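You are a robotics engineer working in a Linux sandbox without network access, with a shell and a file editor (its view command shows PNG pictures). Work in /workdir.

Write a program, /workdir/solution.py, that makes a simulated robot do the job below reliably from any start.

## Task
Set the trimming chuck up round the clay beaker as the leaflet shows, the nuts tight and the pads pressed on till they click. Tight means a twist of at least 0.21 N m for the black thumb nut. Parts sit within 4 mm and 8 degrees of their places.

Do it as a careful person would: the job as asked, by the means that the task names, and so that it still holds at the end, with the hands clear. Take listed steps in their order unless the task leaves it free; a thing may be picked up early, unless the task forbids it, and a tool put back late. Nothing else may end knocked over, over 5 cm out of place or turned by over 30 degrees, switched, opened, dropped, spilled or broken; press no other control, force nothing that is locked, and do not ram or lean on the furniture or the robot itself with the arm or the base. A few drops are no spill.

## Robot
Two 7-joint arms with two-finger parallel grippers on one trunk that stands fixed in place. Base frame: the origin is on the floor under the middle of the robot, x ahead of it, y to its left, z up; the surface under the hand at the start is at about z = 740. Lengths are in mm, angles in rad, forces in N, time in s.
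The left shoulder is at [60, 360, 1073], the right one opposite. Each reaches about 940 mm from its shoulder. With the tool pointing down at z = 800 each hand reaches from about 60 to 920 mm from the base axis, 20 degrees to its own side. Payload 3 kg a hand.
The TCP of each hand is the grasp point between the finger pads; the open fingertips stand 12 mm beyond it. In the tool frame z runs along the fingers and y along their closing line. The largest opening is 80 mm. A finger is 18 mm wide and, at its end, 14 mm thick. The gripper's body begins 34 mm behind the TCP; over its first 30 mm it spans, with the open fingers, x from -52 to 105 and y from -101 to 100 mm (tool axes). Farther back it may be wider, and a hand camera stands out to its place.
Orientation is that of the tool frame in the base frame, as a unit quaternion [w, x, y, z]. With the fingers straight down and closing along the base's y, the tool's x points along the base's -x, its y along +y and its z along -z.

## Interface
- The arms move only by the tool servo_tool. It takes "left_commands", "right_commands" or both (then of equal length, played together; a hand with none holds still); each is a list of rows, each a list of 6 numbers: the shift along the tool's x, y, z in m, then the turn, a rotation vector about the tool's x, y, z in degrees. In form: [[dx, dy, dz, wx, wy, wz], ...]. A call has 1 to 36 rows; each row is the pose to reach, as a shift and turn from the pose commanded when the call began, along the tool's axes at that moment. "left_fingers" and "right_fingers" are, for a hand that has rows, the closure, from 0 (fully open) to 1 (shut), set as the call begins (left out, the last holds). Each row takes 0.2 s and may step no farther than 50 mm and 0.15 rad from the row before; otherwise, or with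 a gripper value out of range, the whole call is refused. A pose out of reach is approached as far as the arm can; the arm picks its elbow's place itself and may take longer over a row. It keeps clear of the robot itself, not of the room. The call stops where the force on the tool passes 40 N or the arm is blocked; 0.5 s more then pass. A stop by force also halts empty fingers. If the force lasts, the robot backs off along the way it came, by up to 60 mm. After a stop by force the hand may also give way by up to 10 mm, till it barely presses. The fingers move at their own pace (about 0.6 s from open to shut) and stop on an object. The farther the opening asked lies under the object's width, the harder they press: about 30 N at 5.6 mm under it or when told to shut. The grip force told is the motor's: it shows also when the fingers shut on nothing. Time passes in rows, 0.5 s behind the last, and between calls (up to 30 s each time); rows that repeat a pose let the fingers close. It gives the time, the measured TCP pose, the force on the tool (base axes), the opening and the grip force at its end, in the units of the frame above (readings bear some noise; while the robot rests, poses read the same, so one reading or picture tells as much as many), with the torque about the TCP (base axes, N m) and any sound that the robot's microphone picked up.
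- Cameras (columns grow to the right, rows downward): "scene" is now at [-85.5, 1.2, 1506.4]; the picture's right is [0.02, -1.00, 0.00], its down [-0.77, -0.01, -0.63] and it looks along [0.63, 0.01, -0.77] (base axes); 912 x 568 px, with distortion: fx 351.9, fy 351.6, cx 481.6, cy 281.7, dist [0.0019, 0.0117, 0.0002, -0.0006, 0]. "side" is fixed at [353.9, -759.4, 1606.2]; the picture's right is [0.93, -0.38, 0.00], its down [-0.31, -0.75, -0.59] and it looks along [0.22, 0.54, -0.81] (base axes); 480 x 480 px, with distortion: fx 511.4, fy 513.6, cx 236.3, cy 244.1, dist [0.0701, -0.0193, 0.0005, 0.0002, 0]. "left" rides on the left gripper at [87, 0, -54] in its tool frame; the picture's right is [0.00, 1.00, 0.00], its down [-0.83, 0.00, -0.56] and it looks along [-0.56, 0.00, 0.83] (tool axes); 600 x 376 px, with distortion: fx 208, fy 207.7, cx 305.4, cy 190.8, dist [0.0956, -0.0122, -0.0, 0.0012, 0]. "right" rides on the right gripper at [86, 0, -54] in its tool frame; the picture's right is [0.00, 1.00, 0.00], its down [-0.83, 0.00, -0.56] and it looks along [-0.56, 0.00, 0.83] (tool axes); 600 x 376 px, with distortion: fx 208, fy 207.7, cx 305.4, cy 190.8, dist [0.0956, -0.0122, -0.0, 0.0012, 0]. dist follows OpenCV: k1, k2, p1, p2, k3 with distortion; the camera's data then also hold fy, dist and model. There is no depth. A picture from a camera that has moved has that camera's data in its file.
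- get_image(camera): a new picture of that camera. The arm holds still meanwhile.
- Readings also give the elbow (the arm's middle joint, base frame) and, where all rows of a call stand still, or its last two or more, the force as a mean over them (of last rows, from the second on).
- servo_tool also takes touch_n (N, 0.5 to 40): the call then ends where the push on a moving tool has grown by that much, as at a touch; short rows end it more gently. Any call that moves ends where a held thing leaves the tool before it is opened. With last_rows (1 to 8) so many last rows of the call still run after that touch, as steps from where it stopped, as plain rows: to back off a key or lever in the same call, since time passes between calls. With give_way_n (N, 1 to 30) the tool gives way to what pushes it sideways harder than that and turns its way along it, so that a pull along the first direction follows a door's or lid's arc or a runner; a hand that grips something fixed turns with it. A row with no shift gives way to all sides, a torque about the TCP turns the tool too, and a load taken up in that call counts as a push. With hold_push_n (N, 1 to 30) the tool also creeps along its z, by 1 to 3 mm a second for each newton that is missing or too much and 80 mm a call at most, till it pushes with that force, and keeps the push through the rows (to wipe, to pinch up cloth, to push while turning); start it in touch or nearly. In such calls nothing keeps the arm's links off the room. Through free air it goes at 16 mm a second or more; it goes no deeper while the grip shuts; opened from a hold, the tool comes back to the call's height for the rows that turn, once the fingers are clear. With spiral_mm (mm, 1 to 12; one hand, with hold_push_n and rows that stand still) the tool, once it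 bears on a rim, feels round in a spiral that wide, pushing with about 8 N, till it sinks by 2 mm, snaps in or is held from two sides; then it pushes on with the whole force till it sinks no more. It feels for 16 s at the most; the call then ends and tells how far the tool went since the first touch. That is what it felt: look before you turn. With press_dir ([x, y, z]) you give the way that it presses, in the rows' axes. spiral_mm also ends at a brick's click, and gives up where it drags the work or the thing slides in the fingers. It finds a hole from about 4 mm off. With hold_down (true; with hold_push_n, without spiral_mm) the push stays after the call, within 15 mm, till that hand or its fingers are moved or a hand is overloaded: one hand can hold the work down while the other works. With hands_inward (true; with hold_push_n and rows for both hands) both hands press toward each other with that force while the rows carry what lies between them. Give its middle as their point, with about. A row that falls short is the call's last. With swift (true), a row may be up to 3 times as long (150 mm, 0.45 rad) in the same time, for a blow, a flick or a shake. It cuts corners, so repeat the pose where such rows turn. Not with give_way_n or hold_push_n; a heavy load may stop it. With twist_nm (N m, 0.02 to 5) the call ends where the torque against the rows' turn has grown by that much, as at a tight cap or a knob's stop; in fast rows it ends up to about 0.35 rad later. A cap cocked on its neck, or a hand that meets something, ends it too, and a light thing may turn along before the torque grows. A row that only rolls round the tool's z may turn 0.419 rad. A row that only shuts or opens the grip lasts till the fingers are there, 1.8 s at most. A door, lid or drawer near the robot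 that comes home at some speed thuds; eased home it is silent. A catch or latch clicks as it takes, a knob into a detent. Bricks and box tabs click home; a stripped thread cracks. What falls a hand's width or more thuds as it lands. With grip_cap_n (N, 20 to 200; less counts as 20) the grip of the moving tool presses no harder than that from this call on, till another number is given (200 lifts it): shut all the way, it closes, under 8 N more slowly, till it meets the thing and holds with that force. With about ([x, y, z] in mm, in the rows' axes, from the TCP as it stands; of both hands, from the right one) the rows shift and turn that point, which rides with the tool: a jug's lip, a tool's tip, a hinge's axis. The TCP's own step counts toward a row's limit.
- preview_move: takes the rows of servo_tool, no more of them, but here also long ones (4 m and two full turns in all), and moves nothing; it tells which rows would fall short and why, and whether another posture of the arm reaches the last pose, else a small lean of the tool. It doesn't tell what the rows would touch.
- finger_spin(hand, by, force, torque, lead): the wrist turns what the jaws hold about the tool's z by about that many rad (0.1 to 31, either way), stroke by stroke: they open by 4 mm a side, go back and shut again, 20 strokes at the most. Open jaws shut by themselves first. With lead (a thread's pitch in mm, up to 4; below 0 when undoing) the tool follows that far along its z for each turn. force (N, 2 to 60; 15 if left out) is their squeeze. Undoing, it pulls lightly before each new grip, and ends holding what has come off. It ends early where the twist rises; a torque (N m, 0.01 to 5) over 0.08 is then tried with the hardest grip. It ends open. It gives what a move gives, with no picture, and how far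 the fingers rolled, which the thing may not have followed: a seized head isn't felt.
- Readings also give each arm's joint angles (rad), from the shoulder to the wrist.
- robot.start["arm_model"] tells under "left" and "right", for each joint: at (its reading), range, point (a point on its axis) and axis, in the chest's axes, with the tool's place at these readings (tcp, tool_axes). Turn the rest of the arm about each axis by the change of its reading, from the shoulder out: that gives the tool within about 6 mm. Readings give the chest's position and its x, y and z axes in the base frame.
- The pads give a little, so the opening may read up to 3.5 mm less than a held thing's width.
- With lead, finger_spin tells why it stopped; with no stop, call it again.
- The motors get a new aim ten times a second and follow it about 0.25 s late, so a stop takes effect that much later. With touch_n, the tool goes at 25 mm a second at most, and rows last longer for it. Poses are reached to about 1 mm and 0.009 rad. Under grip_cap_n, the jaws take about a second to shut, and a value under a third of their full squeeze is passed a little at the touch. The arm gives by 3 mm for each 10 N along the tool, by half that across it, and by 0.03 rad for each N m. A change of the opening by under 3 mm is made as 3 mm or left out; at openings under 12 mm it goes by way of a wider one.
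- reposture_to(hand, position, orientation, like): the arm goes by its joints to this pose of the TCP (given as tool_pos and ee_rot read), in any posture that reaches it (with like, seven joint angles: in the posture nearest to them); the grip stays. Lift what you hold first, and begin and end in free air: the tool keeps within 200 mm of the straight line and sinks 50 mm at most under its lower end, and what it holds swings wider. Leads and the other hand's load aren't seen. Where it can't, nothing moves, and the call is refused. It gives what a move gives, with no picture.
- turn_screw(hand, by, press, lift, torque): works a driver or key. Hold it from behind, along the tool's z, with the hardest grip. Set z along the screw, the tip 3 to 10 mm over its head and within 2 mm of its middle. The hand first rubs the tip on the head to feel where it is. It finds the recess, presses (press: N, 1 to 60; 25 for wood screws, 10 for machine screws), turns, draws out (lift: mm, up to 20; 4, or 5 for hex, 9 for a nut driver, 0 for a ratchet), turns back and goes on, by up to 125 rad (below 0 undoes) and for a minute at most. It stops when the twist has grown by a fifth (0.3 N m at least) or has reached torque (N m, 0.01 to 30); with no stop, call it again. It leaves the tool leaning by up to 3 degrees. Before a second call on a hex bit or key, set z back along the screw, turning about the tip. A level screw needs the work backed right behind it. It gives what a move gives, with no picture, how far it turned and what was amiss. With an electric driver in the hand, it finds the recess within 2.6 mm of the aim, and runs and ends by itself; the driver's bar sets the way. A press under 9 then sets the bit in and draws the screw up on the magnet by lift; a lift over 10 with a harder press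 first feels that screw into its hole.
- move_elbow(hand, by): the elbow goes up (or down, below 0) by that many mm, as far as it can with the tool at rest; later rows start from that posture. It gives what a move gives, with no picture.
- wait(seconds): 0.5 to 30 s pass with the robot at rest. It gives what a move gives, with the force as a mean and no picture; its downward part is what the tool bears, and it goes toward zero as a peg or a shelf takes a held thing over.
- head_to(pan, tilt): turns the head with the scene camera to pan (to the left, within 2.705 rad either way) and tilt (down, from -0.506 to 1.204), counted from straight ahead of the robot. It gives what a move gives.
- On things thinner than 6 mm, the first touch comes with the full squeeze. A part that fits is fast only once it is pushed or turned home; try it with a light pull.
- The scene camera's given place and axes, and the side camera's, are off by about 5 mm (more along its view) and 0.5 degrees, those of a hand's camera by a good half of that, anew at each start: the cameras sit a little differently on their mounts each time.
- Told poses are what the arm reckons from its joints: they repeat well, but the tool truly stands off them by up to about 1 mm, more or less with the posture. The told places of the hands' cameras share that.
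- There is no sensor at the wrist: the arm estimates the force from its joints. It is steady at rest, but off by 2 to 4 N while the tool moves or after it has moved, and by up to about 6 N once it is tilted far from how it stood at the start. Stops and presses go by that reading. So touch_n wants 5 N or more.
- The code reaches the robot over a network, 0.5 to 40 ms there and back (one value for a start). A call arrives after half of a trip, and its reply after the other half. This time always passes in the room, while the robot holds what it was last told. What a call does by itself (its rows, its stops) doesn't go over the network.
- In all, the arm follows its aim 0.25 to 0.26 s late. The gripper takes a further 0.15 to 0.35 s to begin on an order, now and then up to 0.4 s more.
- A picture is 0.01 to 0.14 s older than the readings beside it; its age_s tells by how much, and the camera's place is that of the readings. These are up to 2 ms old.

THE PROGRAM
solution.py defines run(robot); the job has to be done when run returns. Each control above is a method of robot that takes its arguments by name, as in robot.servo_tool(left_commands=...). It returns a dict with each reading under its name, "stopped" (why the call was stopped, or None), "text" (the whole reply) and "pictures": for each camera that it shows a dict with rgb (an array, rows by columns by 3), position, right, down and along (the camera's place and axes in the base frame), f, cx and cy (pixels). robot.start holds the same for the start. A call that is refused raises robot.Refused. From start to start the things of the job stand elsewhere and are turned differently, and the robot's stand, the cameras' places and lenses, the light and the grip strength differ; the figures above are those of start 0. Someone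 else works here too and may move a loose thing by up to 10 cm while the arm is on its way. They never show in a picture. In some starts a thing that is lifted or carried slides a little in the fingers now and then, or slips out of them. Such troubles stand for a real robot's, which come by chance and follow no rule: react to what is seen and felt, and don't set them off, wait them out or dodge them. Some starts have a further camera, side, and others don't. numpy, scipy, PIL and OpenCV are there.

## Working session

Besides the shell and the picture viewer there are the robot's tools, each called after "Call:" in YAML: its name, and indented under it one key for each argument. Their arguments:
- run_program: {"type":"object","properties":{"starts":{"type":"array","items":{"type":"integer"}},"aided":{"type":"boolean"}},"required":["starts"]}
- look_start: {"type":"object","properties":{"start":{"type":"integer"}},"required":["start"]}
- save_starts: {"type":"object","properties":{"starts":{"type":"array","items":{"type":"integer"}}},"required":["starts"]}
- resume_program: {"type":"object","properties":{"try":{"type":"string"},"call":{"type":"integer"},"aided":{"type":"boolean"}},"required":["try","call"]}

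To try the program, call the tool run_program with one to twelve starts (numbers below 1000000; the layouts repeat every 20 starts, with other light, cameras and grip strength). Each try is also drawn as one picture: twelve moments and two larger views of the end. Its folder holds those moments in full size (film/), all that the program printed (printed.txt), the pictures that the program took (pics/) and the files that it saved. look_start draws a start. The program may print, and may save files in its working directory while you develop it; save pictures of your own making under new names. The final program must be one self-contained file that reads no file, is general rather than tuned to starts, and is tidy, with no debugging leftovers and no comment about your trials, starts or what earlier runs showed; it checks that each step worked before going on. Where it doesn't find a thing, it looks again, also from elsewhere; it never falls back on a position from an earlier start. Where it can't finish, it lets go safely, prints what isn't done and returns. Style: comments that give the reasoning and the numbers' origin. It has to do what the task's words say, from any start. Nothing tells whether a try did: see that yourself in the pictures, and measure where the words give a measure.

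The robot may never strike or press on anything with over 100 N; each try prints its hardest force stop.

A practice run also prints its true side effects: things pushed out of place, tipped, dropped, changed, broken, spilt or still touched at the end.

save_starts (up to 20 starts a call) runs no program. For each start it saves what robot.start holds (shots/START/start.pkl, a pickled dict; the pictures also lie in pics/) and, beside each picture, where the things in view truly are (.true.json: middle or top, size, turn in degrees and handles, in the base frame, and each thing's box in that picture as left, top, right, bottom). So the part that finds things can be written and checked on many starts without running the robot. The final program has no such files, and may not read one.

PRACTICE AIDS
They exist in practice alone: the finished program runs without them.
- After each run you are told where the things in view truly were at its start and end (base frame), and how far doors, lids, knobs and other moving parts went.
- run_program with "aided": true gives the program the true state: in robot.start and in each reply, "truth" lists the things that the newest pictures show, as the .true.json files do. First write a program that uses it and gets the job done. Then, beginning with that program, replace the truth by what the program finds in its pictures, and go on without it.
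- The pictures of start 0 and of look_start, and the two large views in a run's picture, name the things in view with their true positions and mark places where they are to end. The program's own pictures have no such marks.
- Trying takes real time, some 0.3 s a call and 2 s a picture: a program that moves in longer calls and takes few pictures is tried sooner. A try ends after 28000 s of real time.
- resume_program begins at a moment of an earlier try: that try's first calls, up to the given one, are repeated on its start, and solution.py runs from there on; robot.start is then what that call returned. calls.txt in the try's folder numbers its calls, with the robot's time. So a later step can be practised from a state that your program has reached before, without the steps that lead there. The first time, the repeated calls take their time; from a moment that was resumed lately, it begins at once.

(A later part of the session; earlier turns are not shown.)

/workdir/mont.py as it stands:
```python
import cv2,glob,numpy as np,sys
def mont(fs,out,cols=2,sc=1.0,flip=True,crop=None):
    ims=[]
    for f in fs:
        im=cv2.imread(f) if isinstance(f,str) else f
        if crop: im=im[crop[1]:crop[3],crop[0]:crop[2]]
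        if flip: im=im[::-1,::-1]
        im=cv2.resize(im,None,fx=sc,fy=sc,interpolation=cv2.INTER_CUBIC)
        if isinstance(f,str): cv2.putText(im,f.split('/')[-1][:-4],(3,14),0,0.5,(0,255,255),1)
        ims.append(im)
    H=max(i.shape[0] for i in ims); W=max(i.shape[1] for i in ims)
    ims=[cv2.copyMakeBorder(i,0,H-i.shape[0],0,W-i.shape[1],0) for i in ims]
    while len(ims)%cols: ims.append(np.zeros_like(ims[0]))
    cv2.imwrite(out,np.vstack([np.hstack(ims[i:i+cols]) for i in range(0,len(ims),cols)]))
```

Call:
run_program:
  starts: [11,12,13,14,15,16,17,18,19]
  aided: true

```text
start 11: the program ran to its end; ended at 140 s after 117 calls; force stops 0; side effects: none; picture: runs/008_start11/film.png
truly, at the start (base frame, mm): chuck plate middle [615.0, 75.0, 789.0], turned -90.0 degrees; chuck jaw middle [662.0, 255.0, 761.0], turned -180.0 degrees; nylon washer middle [630.0, -95.0, 766.0], turned -90.0 degrees; steel chuck post middle [705.0, -115.0, 787.0], turned -90.0 degrees; chuck jaw middle [636.0, 476.0, 749.0], turned -165.0 degrees; nylon washer middle [630.0, -145.0, 766.0], turned -90.0 degrees; steel chuck post middle [705.0, -170.0, 787.0], turned -90.0 degrees; chuck jaw middle [688.0, 357.0, 761.0], turned -150.0 degrees; nylon washer middle [630.0, -195.0, 766.0], turned -90.0 degrees; steel chuck post middle [705.0, -225.0, 787.0], turned -90.0 degrees; cork mat middle [476.0, 244.0, 758.0], turned -163.0 degrees; wooden centring cone middle [562.0, 341.0, 771.0], turned -103.0 degrees; upturned clay beaker middle [489.0, 478.0, 784.0], turned 175.0 degrees; brass trimming spinner middle [470.0, 160.0, 762.0], turned -90.0 degrees; black thumb nut middle [529.0, -93.0, 760.0], turned 11.0 degrees; rubber pad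 middle [725.0, -77.0, 765.0], turned 148.0 degrees
truly, at the end (base frame, mm): chuck plate middle [615.0, 75.0, 789.0], turned -90.0 degrees; chuck jaw middle [662.0, 255.0, 761.0], turned -180.0 degrees; nylon washer middle [630.0, -95.0, 766.0], turned -90.0 degrees; steel chuck post middle [705.0, -115.0, 787.0], turned -90.0 degrees; chuck jaw middle [636.0, 476.0, 749.0], turned -165.0 degrees; nylon washer middle [630.0, -145.0, 766.0], turned -90.0 degrees; steel chuck post middle [705.0, -170.0, 787.0], turned -90.0 degrees; chuck jaw middle [688.0, 357.0, 761.0], turned -150.0 degrees; nylon washer middle [630.0, -195.0, 766.0], turned -90.0 degrees; steel chuck post middle [705.0, -225.0, 787.0], turned -90.0 degrees; cork mat middle [476.0, 244.0, 758.0], turned -163.0 degrees; wooden centring cone middle [562.0, 341.0, 771.0], turned -103.0 degrees; upturned clay beaker middle [489.0, 478.0, 784.0], turned 175.0 degrees; brass trimming spinner middle [470.0, 160.0, 762.0], turned -90.0 degrees; black thumb nut middle [529.0, -93.0, 760.0], turned 11.0 degrees; rubber pad middle [725.0, -77.0, 765.0], turned 148.0 degrees

start 12: the program ran to its end; ended at 140 s after 117 calls; force stops 0; side effects: none; picture: runs/008_start12/film.png
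truly, at the start (base frame, mm): chuck plate middle [515.0, -25.0, 789.0], turned -90.0 degrees; chuck jaw middle [524.0, 138.0, 761.0], turned 179.0 degrees; nylon washer middle [530.0, -195.0, 766.0], turned -90.0 degrees; steel chuck post middle [605.0, -215.0, 787.0], turned -90.0 degrees; chuck jaw middle [436.0, 382.0, 755.0], turned -106.0 degrees; nylon washer middle [530.0, -245.0, 766.0], turned -90.0 degrees; steel chuck post middle [605.0, -270.0, 787.0], turned -90.0 degrees; chuck jaw middle [580.0, 266.0, 761.0], turned 157.0 degrees; nylon washer middle [530.0, -295.0, 766.0], turned -90.0 degrees; steel chuck post middle [605.0, -325.0, 787.0], turned -90.0 degrees; cork mat middle [350.0, 99.0, 758.0], turned -84.0 degrees; wooden centring cone middle [533.0, 365.0, 765.0], turned -77.0 degrees; upturned clay beaker middle [466.0, 256.0, 796.0], turned -137.0 degrees; brass trimming spinner middle [356.0, 22.0, 762.0], turned -23.0 degrees; black thumb nut middle [473.0, -197.0, 760.0], turned -177.0 degrees; rubber pad middle [366.0, -151.0, 765.0], turned 64.0 degrees
truly, at the end (base frame, mm): chuck plate middle [515.0, -25.0, 789.0], turned -90.0 degrees; chuck jaw middle [524.0, 138.0, 761.0], turned 179.0 degrees; nylon washer middle [530.0, -195.0, 766.0], turned -90.0 degrees; steel chuck post middle [605.0, -215.0, 787.0], turned -90.0 degrees; chuck jaw middle [436.0, 382.0, 755.0], turned -106.0 degrees; nylon washer middle [530.0, -245.0, 766.0], turned -90.0 degrees; steel chuck post middle [605.0, -270.0, 787.0], turned -90.0 degrees; chuck jaw middle [580.0, 266.0, 761.0], turned 157.0 degrees; nylon washer middle [530.0, -295.0, 766.0], turned -90.0 degrees; steel chuck post middle [605.0, -325.0, 787.0], turned -90.0 degrees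; cork mat middle [350.0, 99.0, 758.0], turned -84.0 degrees; wooden centring cone middle [533.0, 365.0, 765.0], turned -77.0 degrees; upturned clay beaker middle [466.0, 256.0, 796.0], turned -137.0 degrees; brass trimming spinner middle [356.0, 22.0, 762.0], turned -23.0 degrees; black thumb nut middle [473.0, -197.0, 760.0], turned -177.0 degrees; rubber pad middle [366.0, -151.0, 765.0], turned 64.0 degrees

start 13: the program ran to its end; ended at 144 s after 123 calls; force stops 0; side effects: none; picture: runs/008_start13/film.png
truly, at the start (base frame, mm): chuck plate middle [615.0, -75.0, 789.0], turned -90.0 degrees; chuck jaw middle [760.0, 113.0, 760.0], turned 109.0 degrees; nylon washer middle [630.0, -245.0, 766.0], turned -90.0 degrees; steel chuck post middle [705.0, -265.0, 787.0], turned -90.0 degrees; chuck jaw middle [662.0, 175.0, 761.0], turned -180.0 degrees; nylon washer middle [630.0, -295.0, 766.0], turned -90.0 degrees; steel chuck post middle [705.0, -320.0, 787.0], turned -90.0 degrees; chuck jaw middle [655.0, 274.0, 761.0], turned -42.0 degrees; nylon washer middle [630.0, -345.0, 766.0], turned -90.0 degrees; steel chuck post middle [705.0, -375.0, 787.0], turned -90.0 degrees; cork mat middle [428.0, -172.0, 756.0], turned 180.0 degrees; wooden centring cone middle [455.0, 213.0, 771.0], turned -95.0 degrees; upturned clay beaker middle [524.0, 380.0, 768.0], turned 178.0 degrees; brass trimming spinner middle [462.0, 35.0, 762.0], turned 156.0 degrees; black thumb nut middle [555.0, -245.0, 760.0], turned 90.0 degrees; rubber pad middle [512.0, -242.0, 765.0], turned 118.0 degrees
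truly, at the end (base frame, mm): chuck plate middle [615.0, -75.0, 789.0], turned -90.0 degrees; chuck jaw middle [760.0, 113.0, 760.0], turned 109.0 degrees; nylon washer middle [630.0, -245.0, 766.0], turned -90.0 degrees; steel chuck post middle [705.0, -265.0, 787.0], turned -90.0 degrees; chuck jaw middle [662.0, 175.0, 761.0], turned -180.0 degrees; nylon washer middle [630.0, -295.0, 766.0], turned -90.0 degrees; steel chuck post middle [705.0, -320.0, 787.0], turned -90.0 degrees; chuck jaw middle [655.0, 274.0, 761.0], turned -42.0 degrees; nylon washer middle [630.0, -345.0, 766.0], turned -90.0 degrees; steel chuck post middle [705.0, -375.0, 787.0], turned -90.0 degrees; cork mat middle [428.0, -172.0, 756.0], turned 180.0 degrees; wooden centring cone middle [455.0, 213.0, 771.0], turned -95.0 degrees; upturned clay beaker middle [524.0, 380.0, 768.0], turned 178.0 degrees; brass trimming spinner middle [462.0, 35.0, 762.0], turned 156.0 degrees; black thumb nut middle [555.0, -245.0, 760.0], turned 90.0 degrees; rubber pad middle [512.0, -242.0, 765.0], turned 118.0 degrees

start 14: the program ran to its end; ended at 142 s after 123 calls; force stops 0; side effects: none; picture: runs/008_start14/film.png
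truly, at the start (base frame, mm): chuck plate middle [615.0, 25.0, 789.0], turned -90.0 degrees; chuck jaw middle [684.0, 213.0, 761.0], turned 150.0 degrees; nylon washer middle [630.0, -145.0, 766.0], turned -90.0 degrees; steel chuck post middle [705.0, -165.0, 787.0], turned -90.0 degrees; chuck jaw middle [549.0, 251.0, 761.0], turned -107.0 degrees; nylon washer middle [630.0, -195.0, 766.0], turned -90.0 degrees; steel chuck post middle [705.0, -220.0, 787.0], turned -90.0 degrees; chuck jaw middle [710.0, 357.0, 761.0], turned -23.0 degrees; nylon washer middle [630.0, -245.0, 766.0], turned -90.0 degrees; steel chuck post middle [705.0, -275.0, 787.0], turned -90.0 degrees; cork mat middle [485.0, 205.0, 758.0], turned -90.0 degrees; wooden centring cone middle [469.0, 344.0, 771.0], turned 134.0 degrees; upturned clay beaker middle [572.0, 446.0, 784.0], turned 173.0 degrees; brass trimming spinner middle [470.0, 110.0, 762.0], turned -90.0 degrees; black thumb nut middle [456.0, -104.0, 760.0], turned -174.0 degrees; rubber pad middle [513.0, -172.0, 765.0], turned -155.0 degrees
truly, at the end (base frame, mm): chuck plate middle [615.0, 25.0, 789.0], turned -90.0 degrees; chuck jaw middle [684.0, 213.0, 761.0], turned 150.0 degrees; nylon washer middle [630.0, -145.0, 766.0], turned -90.0 degrees; steel chuck post middle [705.0, -165.0, 787.0], turned -90.0 degrees; chuck jaw middle [549.0, 251.0, 761.0], turned -107.0 degrees; nylon washer middle [630.0, -195.0, 766.0], turned -90.0 degrees; steel chuck post middle [705.0, -220.0, 787.0], turned -90.0 degrees; chuck jaw middle [710.0, 357.0, 761.0], turned -23.0 degrees; nylon washer middle [630.0, -245.0, 766.0], turned -90.0 degrees; steel chuck post middle [705.0, -275.0, 787.0], turned -90.0 degrees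; cork mat middle [485.0, 205.0, 758.0], turned -90.0 degrees; wooden centring cone middle [469.0, 344.0, 771.0], turned 134.0 degrees; upturned clay beaker middle [572.0, 446.0, 784.0], turned 173.0 degrees; brass trimming spinner middle [470.0, 110.0, 762.0], turned -90.0 degrees; black thumb nut middle [456.0, -104.0, 760.0], turned -174.0 degrees; rubber pad middle [513.0, -172.0, 765.0], turned -155.0 degrees

start 15: the program ran to its end; ended at 147 s after 123 calls; force stops 0; side effects: none; picture: runs/008_start15/film.png
truly, at the start (base frame, mm): chuck plate middle [615.0, -75.0, 789.0], turned -90.0 degrees; chuck jaw middle [623.0, 105.0, 761.0], turned -34.0 degrees; nylon washer middle [630.0, -245.0, 766.0], turned -90.0 degrees; steel chuck post middle [705.0, -265.0, 787.0], turned -90.0 degrees; chuck jaw middle [642.0, 332.0, 755.0], turned -53.0 degrees; nylon washer middle [630.0, -295.0, 766.0], turned -90.0 degrees; steel chuck post middle [705.0, -320.0, 787.0], turned -90.0 degrees; chuck jaw middle [705.0, 184.0, 761.0], turned 1.0 degrees; nylon washer middle [630.0, -345.0, 766.0], turned -90.0 degrees; steel chuck post middle [705.0, -375.0, 787.0], turned -90.0 degrees; cork mat middle [485.0, 105.0, 758.0], turned -90.0 degrees; wooden centring cone middle [497.0, 176.0, 771.0], turned 104.0 degrees; upturned clay beaker middle [507.0, 326.0, 784.0], turned 96.0 degrees; brass trimming spinner middle [456.0, -35.0, 762.0], turned 38.0 degrees; black thumb nut middle [551.0, -282.0, 760.0], turned 67.0 degrees; rubber pad middle [502.0, -242.0, 765.0], turned 111.0 degrees
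truly, at the end (base frame, mm): chuck plate middle [615.0, -75.0, 789.0], turned -90.0 degrees; chuck jaw middle [623.0, 105.0, 761.0], turned -34.0 degrees; nylon washer middle [630.0, -245.0, 766.0], turned -90.0 degrees; steel chuck post middle [705.0, -265.0, 787.0], turned -90.0 degrees; chuck jaw middle [642.0, 332.0, 755.0], turned -53.0 degrees; nylon washer middle [630.0, -295.0, 766.0], turned -90.0 degrees; steel chuck post middle [705.0, -320.0, 787.0], turned -90.0 degrees; chuck jaw middle [705.0, 184.0, 761.0], turned 1.0 degrees; nylon washer middle [630.0, -345.0, 766.0], turned -90.0 degrees; steel chuck post middle [705.0, -375.0, 787.0], turned -90.0 degrees; cork mat middle [485.0, 105.0, 758.0], turned -90.0 degrees; wooden centring cone middle [497.0, 176.0, 771.0], turned 104.0 degrees; upturned clay beaker middle [507.0, 326.0, 784.0], turned 96.0 degrees; brass trimming spinner middle [456.0, -35.0, 762.0], turned 38.0 degrees; black thumb nut middle [551.0, -282.0, 760.0], turned 67.0 degrees; rubber pad middle [502.0, -242.0, 765.0], turned 111.0 degrees

start 16: the program ran to its end; ended at 157 s after 135 calls; force stops 0; side effects: none; picture: runs/008_start16/film.png
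truly, at the start (base frame, mm): chuck plate middle [565.0, -75.0, 789.0], turned -90.0 degrees; chuck jaw middle [684.0, 107.0, 761.0], turned 174.0 degrees; nylon washer middle [580.0, -245.0, 766.0], turned -90.0 degrees; steel chuck post middle [655.0, -265.0, 787.0], turned -90.0 degrees; chuck jaw middle [649.0, 271.0, 761.0], turned 75.0 degrees; nylon washer middle [580.0, -295.0, 766.0], turned -90.0 degrees; steel chuck post middle [655.0, -320.0, 787.0], turned -90.0 degrees; chuck jaw middle [492.0, 343.0, 749.0], turned -44.0 degrees; nylon washer middle [580.0, -345.0, 766.0], turned -90.0 degrees; steel chuck post middle [655.0, -375.0, 787.0], turned -90.0 degrees; cork mat middle [382.0, 77.0, 757.0], turned 169.0 degrees; wooden centring cone middle [398.0, 293.0, 771.0], turned -93.0 degrees; upturned clay beaker middle [443.0, 166.0, 796.0], turned -127.0 degrees; brass trimming spinner middle [413.0, -82.0, 762.0], turned -32.0 degrees; black thumb nut middle [518.0, -249.0, 760.0], turned 106.0 degrees; rubber pad middle [453.0, -242.0, 765.0], turned -152.0 degrees
truly, at the end (base frame, mm): chuck plate middle [565.0, -75.0, 789.0], turned -90.0 degrees; chuck jaw middle [684.0, 107.0, 761.0], turned 174.0 degrees; nylon washer middle [580.0, -245.0, 766.0], turned -90.0 degrees; steel chuck post middle [655.0, -265.0, 787.0], turned -90.0 degrees; chuck jaw middle [649.0, 271.0, 761.0], turned 75.0 degrees; nylon washer middle [580.0, -295.0, 766.0], turned -90.0 degrees; steel chuck post middle [655.0, -320.0, 787.0], turned -90.0 degrees; chuck jaw middle [492.0, 343.0, 749.0], turned -44.0 degrees; nylon washer middle [580.0, -345.0, 766.0], turned -90.0 degrees; steel chuck post middle [655.0, -375.0, 787.0], turned -90.0 degrees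; cork mat middle [382.0, 77.0, 757.0], turned 169.0 degrees; wooden centring cone middle [398.0, 293.0, 771.0], turned -93.0 degrees; upturned clay beaker middle [443.0, 166.0, 796.0], turned -127.0 degrees; brass trimming spinner middle [413.0, -82.0, 762.0], turned -32.0 degrees; black thumb nut middle [518.0, -249.0, 760.0], turned 106.0 degrees; rubber pad middle [453.0, -242.0, 765.0], turned -152.0 degrees

start 17: the program ran to its end; ended at 143 s after 123 calls; force stops 0; side effects: none; picture: runs/008_start17/film.png
truly, at the start (base frame, mm): chuck plate middle [715.0, -25.0, 789.0], turned -90.0 degrees; chuck jaw middle [530.0, 164.0, 760.0], turned -50.0 degrees; nylon washer middle [730.0, -195.0, 766.0], turned -90.0 degrees; steel chuck post middle [805.0, -215.0, 787.0], turned -90.0 degrees; chuck jaw middle [762.0, 225.0, 761.0], turned -180.0 degrees; nylon washer middle [730.0, -245.0, 766.0], turned -90.0 degrees; steel chuck post middle [805.0, -270.0, 787.0], turned -90.0 degrees; chuck jaw middle [741.0, 365.0, 756.0], turned -155.0 degrees; nylon washer middle [730.0, -295.0, 766.0], turned -90.0 degrees; steel chuck post middle [805.0, -325.0, 787.0], turned -90.0 degrees; cork mat middle [530.0, -64.0, 756.0], turned -121.0 degrees; wooden centring cone middle [646.0, 386.0, 759.0], turned 170.0 degrees; upturned clay beaker middle [669.0, 258.0, 796.0], turned -2.0 degrees; brass trimming spinner middle [570.0, 60.0, 762.0], turned -90.0 degrees; black thumb nut middle [626.0, -187.0, 760.0], turned -156.0 degrees; rubber pad middle [580.0, -195.0, 765.0], turned 90.0 degrees
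truly, at the end (base frame, mm): chuck plate middle [715.0, -25.0, 789.0], turned -90.0 degrees; chuck jaw middle [530.0, 164.0, 760.0], turned -50.0 degrees; nylon washer middle [730.0, -195.0, 766.0], turned -90.0 degrees; steel chuck post middle [805.0, -215.0, 787.0], turned -90.0 degrees; chuck jaw middle [762.0, 225.0, 761.0], turned -180.0 degrees; nylon washer middle [730.0, -245.0, 766.0], turned -90.0 degrees; steel chuck post middle [805.0, -270.0, 787.0], turned -90.0 degrees; chuck jaw middle [741.0, 365.0, 756.0], turned -155.0 degrees; nylon washer middle [730.0, -295.0, 766.0], turned -90.0 degrees; steel chuck post middle [805.0, -325.0, 787.0], turned -90.0 degrees; cork mat middle [530.0, -64.0, 756.0], turned -121.0 degrees; wooden centring cone middle [646.0, 386.0, 759.0], turned 170.0 degrees; upturned clay beaker middle [669.0, 258.0, 796.0], turned -2.0 degrees; brass trimming spinner middle [570.0, 60.0, 762.0], turned -90.0 degrees; black thumb nut middle [626.0, -187.0, 760.0], turned -156.0 degrees; rubber pad middle [580.0, -195.0, 765.0], turned 90.0 degrees

start 18: the program ran to its end; ended at 136 s after 117 calls; force stops 0; side effects: none; picture: runs/008_start18/film.png
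truly, at the start (base frame, mm): chuck plate middle [565.0, 75.0, 789.0], turned -90.0 degrees; chuck jaw middle [612.0, 255.0, 761.0], turned -180.0 degrees; nylon washer middle [580.0, -95.0, 766.0], turned -90.0 degrees; steel chuck post middle [655.0, -115.0, 787.0], turned -90.0 degrees; chuck jaw middle [505.0, 477.0, 756.0], turned -81.0 degrees; nylon washer middle [580.0, -145.0, 766.0], turned -90.0 degrees; steel chuck post middle [655.0, -170.0, 787.0], turned -90.0 degrees; chuck jaw middle [665.0, 397.0, 761.0], turned -112.0 degrees; nylon washer middle [580.0, -195.0, 766.0], turned -90.0 degrees; steel chuck post middle [655.0, -225.0, 787.0], turned -90.0 degrees; cork mat middle [399.0, 48.0, 758.0], turned -86.0 degrees; wooden centring cone middle [409.0, 463.0, 766.0], turned 164.0 degrees; upturned clay beaker middle [522.0, 365.0, 796.0], turned 162.0 degrees; brass trimming spinner middle [409.0, 191.0, 762.0], turned 48.0 degrees; black thumb nut middle [505.0, -95.0, 760.0], turned 90.0 degrees; rubber pad middle [411.0, -21.0, 765.0], turned 168.0 degrees
truly, at the end (base frame, mm): chuck plate middle [565.0, 75.0, 789.0], turned -90.0 degrees; chuck jaw middle [612.0, 255.0, 761.0], turned -180.0 degrees; nylon washer middle [580.0, -95.0, 766.0], turned -90.0 degrees; steel chuck post middle [655.0, -115.0, 787.0], turned -90.0 degrees; chuck jaw middle [505.0, 477.0, 756.0], turned -81.0 degrees; nylon washer middle [580.0, -145.0, 766.0], turned -90.0 degrees; steel chuck post middle [655.0, -170.0, 787.0], turned -90.0 degrees; chuck jaw middle [665.0, 397.0, 761.0], turned -112.0 degrees; nylon washer middle [580.0, -195.0, 766.0], turned -90.0 degrees; steel chuck post middle [655.0, -225.0, 787.0], turned -90.0 degrees; cork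 mat middle [399.0, 48.0, 758.0], turned -86.0 degrees; wooden centring cone middle [409.0, 463.0, 766.0], turned 164.0 degrees; upturned clay beaker middle [522.0, 365.0, 796.0], turned 162.0 degrees; brass trimming spinner middle [409.0, 191.0, 762.0], turned 48.0 degrees; black thumb nut middle [505.0, -95.0, 760.0], turned 90.0 degrees; rubber pad middle [411.0, -21.0, 765.0], turned 168.0 degrees

start 19: the program ran to its end; ended at 141 s after 123 calls; force stops 0; side effects: none; picture: runs/008_start19/film.png
truly, at the start (base frame, mm): chuck plate middle [665.0, 75.0, 789.0], turned -90.0 degrees; chuck jaw middle [757.0, 244.0, 761.0], turned -154.0 degrees; nylon washer middle [680.0, -95.0, 766.0], turned -90.0 degrees; steel chuck post middle [755.0, -115.0, 787.0], turned -90.0 degrees; chuck jaw middle [536.0, 325.0, 761.0], turned 14.0 degrees; nylon washer middle [680.0, -145.0, 766.0], turned -90.0 degrees; steel chuck post middle [755.0, -170.0, 787.0], turned -90.0 degrees; chuck jaw middle [743.0, 449.0, 760.0], turned 135.0 degrees; nylon washer middle [680.0, -195.0, 766.0], turned -90.0 degrees; steel chuck post middle [755.0, -225.0, 787.0], turned -90.0 degrees; cork mat middle [545.0, 248.0, 758.0], turned -173.0 degrees; wooden centring cone middle [594.0, 481.0, 759.0], turned 157.0 degrees; upturned clay beaker middle [682.0, 344.0, 796.0], turned -161.0 degrees; brass trimming spinner middle [512.0, 15.0, 762.0], turned 165.0 degrees; black thumb nut middle [591.0, -80.0, 760.0], turned -77.0 degrees; rubber pad middle [544.0, -99.0, 765.0], turned -94.0 degrees
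truly, at the end (base frame, mm): chuck plate middle [665.0, 75.0, 789.0], turned -90.0 degrees; chuck jaw middle [757.0, 244.0, 761.0], turned -154.0 degrees; nylon washer middle [680.0, -95.0, 766.0], turned -90.0 degrees; steel chuck post middle [755.0, -115.0, 787.0], turned -90.0 degrees; chuck jaw middle [536.0, 325.0, 761.0], turned 14.0 degrees; nylon washer middle [680.0, -145.0, 766.0], turned -90.0 degrees; steel chuck post middle [755.0, -170.0, 787.0], turned -90.0 degrees; chuck jaw middle [743.0, 449.0, 760.0], turned 135.0 degrees; nylon washer middle [680.0, -195.0, 766.0], turned -90.0 degrees; steel chuck post middle [755.0, -225.0, 787.0], turned -90.0 degrees; cork mat middle [545.0, 248.0, 758.0], turned -173.0 degrees; wooden centring cone middle [594.0, 481.0, 759.0], turned 157.0 degrees; upturned clay beaker middle [682.0, 344.0, 796.0], turned -161.0 degrees; brass trimming spinner middle [512.0, 15.0, 762.0], turned 165.0 degrees; black thumb nut middle [591.0, -80.0, 760.0], turned -77.0 degrees; rubber pad middle [544.0, -99.0, 765.0], turned -94.0 degrees
```

```bash
cd /workdir; mkdir -p data; for d in runs/00[678]_start*; do s=${d##*start}; cp $d/data.pkl data/$s.pkl; done; ls data
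```

```text
0.pkl
1.pkl
10.pkl
11.pkl
12.pkl
13.pkl
14.pkl
15.pkl
16.pkl
17.pkl
18.pkl
19.pkl
2.pkl
3.pkl
4.pkl
5.pkl
6.pkl
7.pkl
8.pkl
9.pkl
```

```bash
cd /workdir
cat > crops.py <<'EOF'
import pickle,cv2,numpy as np,sys
from mont import mont
def proj(p,P):
    Q=(np.array(P,float)-p['position'])@np.array([p['right'],p['down'],p['along']]).T
    K=np.array([[p['f'],0,p['cx']],[0,p['fy'],p['cy']],[0,0,1]])
    return cv2.projectPoints(Q[None],np.zeros(3),np.zeros(3),K,np.array(p['dist'],float))[0][0,0]
ims=[]
for s in range(20):
    d=pickle.load(open(f'data/{s}.pkl','rb')); c=np.array(d['truth'][0]['centre'])
    L=[e for e in d['log'] if e['tag'] in('nut','pad')]
    for a,b in zip(L[::2],L[1::2]):
        r=a['extra']-c
        if r[1]<-335 or r[0]<-165 or r[0]>90:
            o=[]
            for e in (a,b):
                u,v=proj(e['pic'],e['extra']).astype(int)
                im=cv2.copyMakeBorder(e['pic']['rgb'],60,60,60,60,0)[v+60-30:v+60+36,u+60-33:u+60+33][::-1,::-1,::-1]
                im=(255*(im/255)**0.7).astype(np.uint8)
                o.append(cv2.resize(im,None,fx=1.95,fy=1.95,interpolation=cv2.INTER_CUBIC))
            o=np.hstack(o); cv2.putText(o,f'{s} {int(r[0])},{int(r[1])}',(2,12),0,0.45,(255,255,0),1); ims.append(o)
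print(len(ims)); mont(ims,'tmp/a.png',6,1,False)
EOF
python3 crops.py
```

```text
48
```

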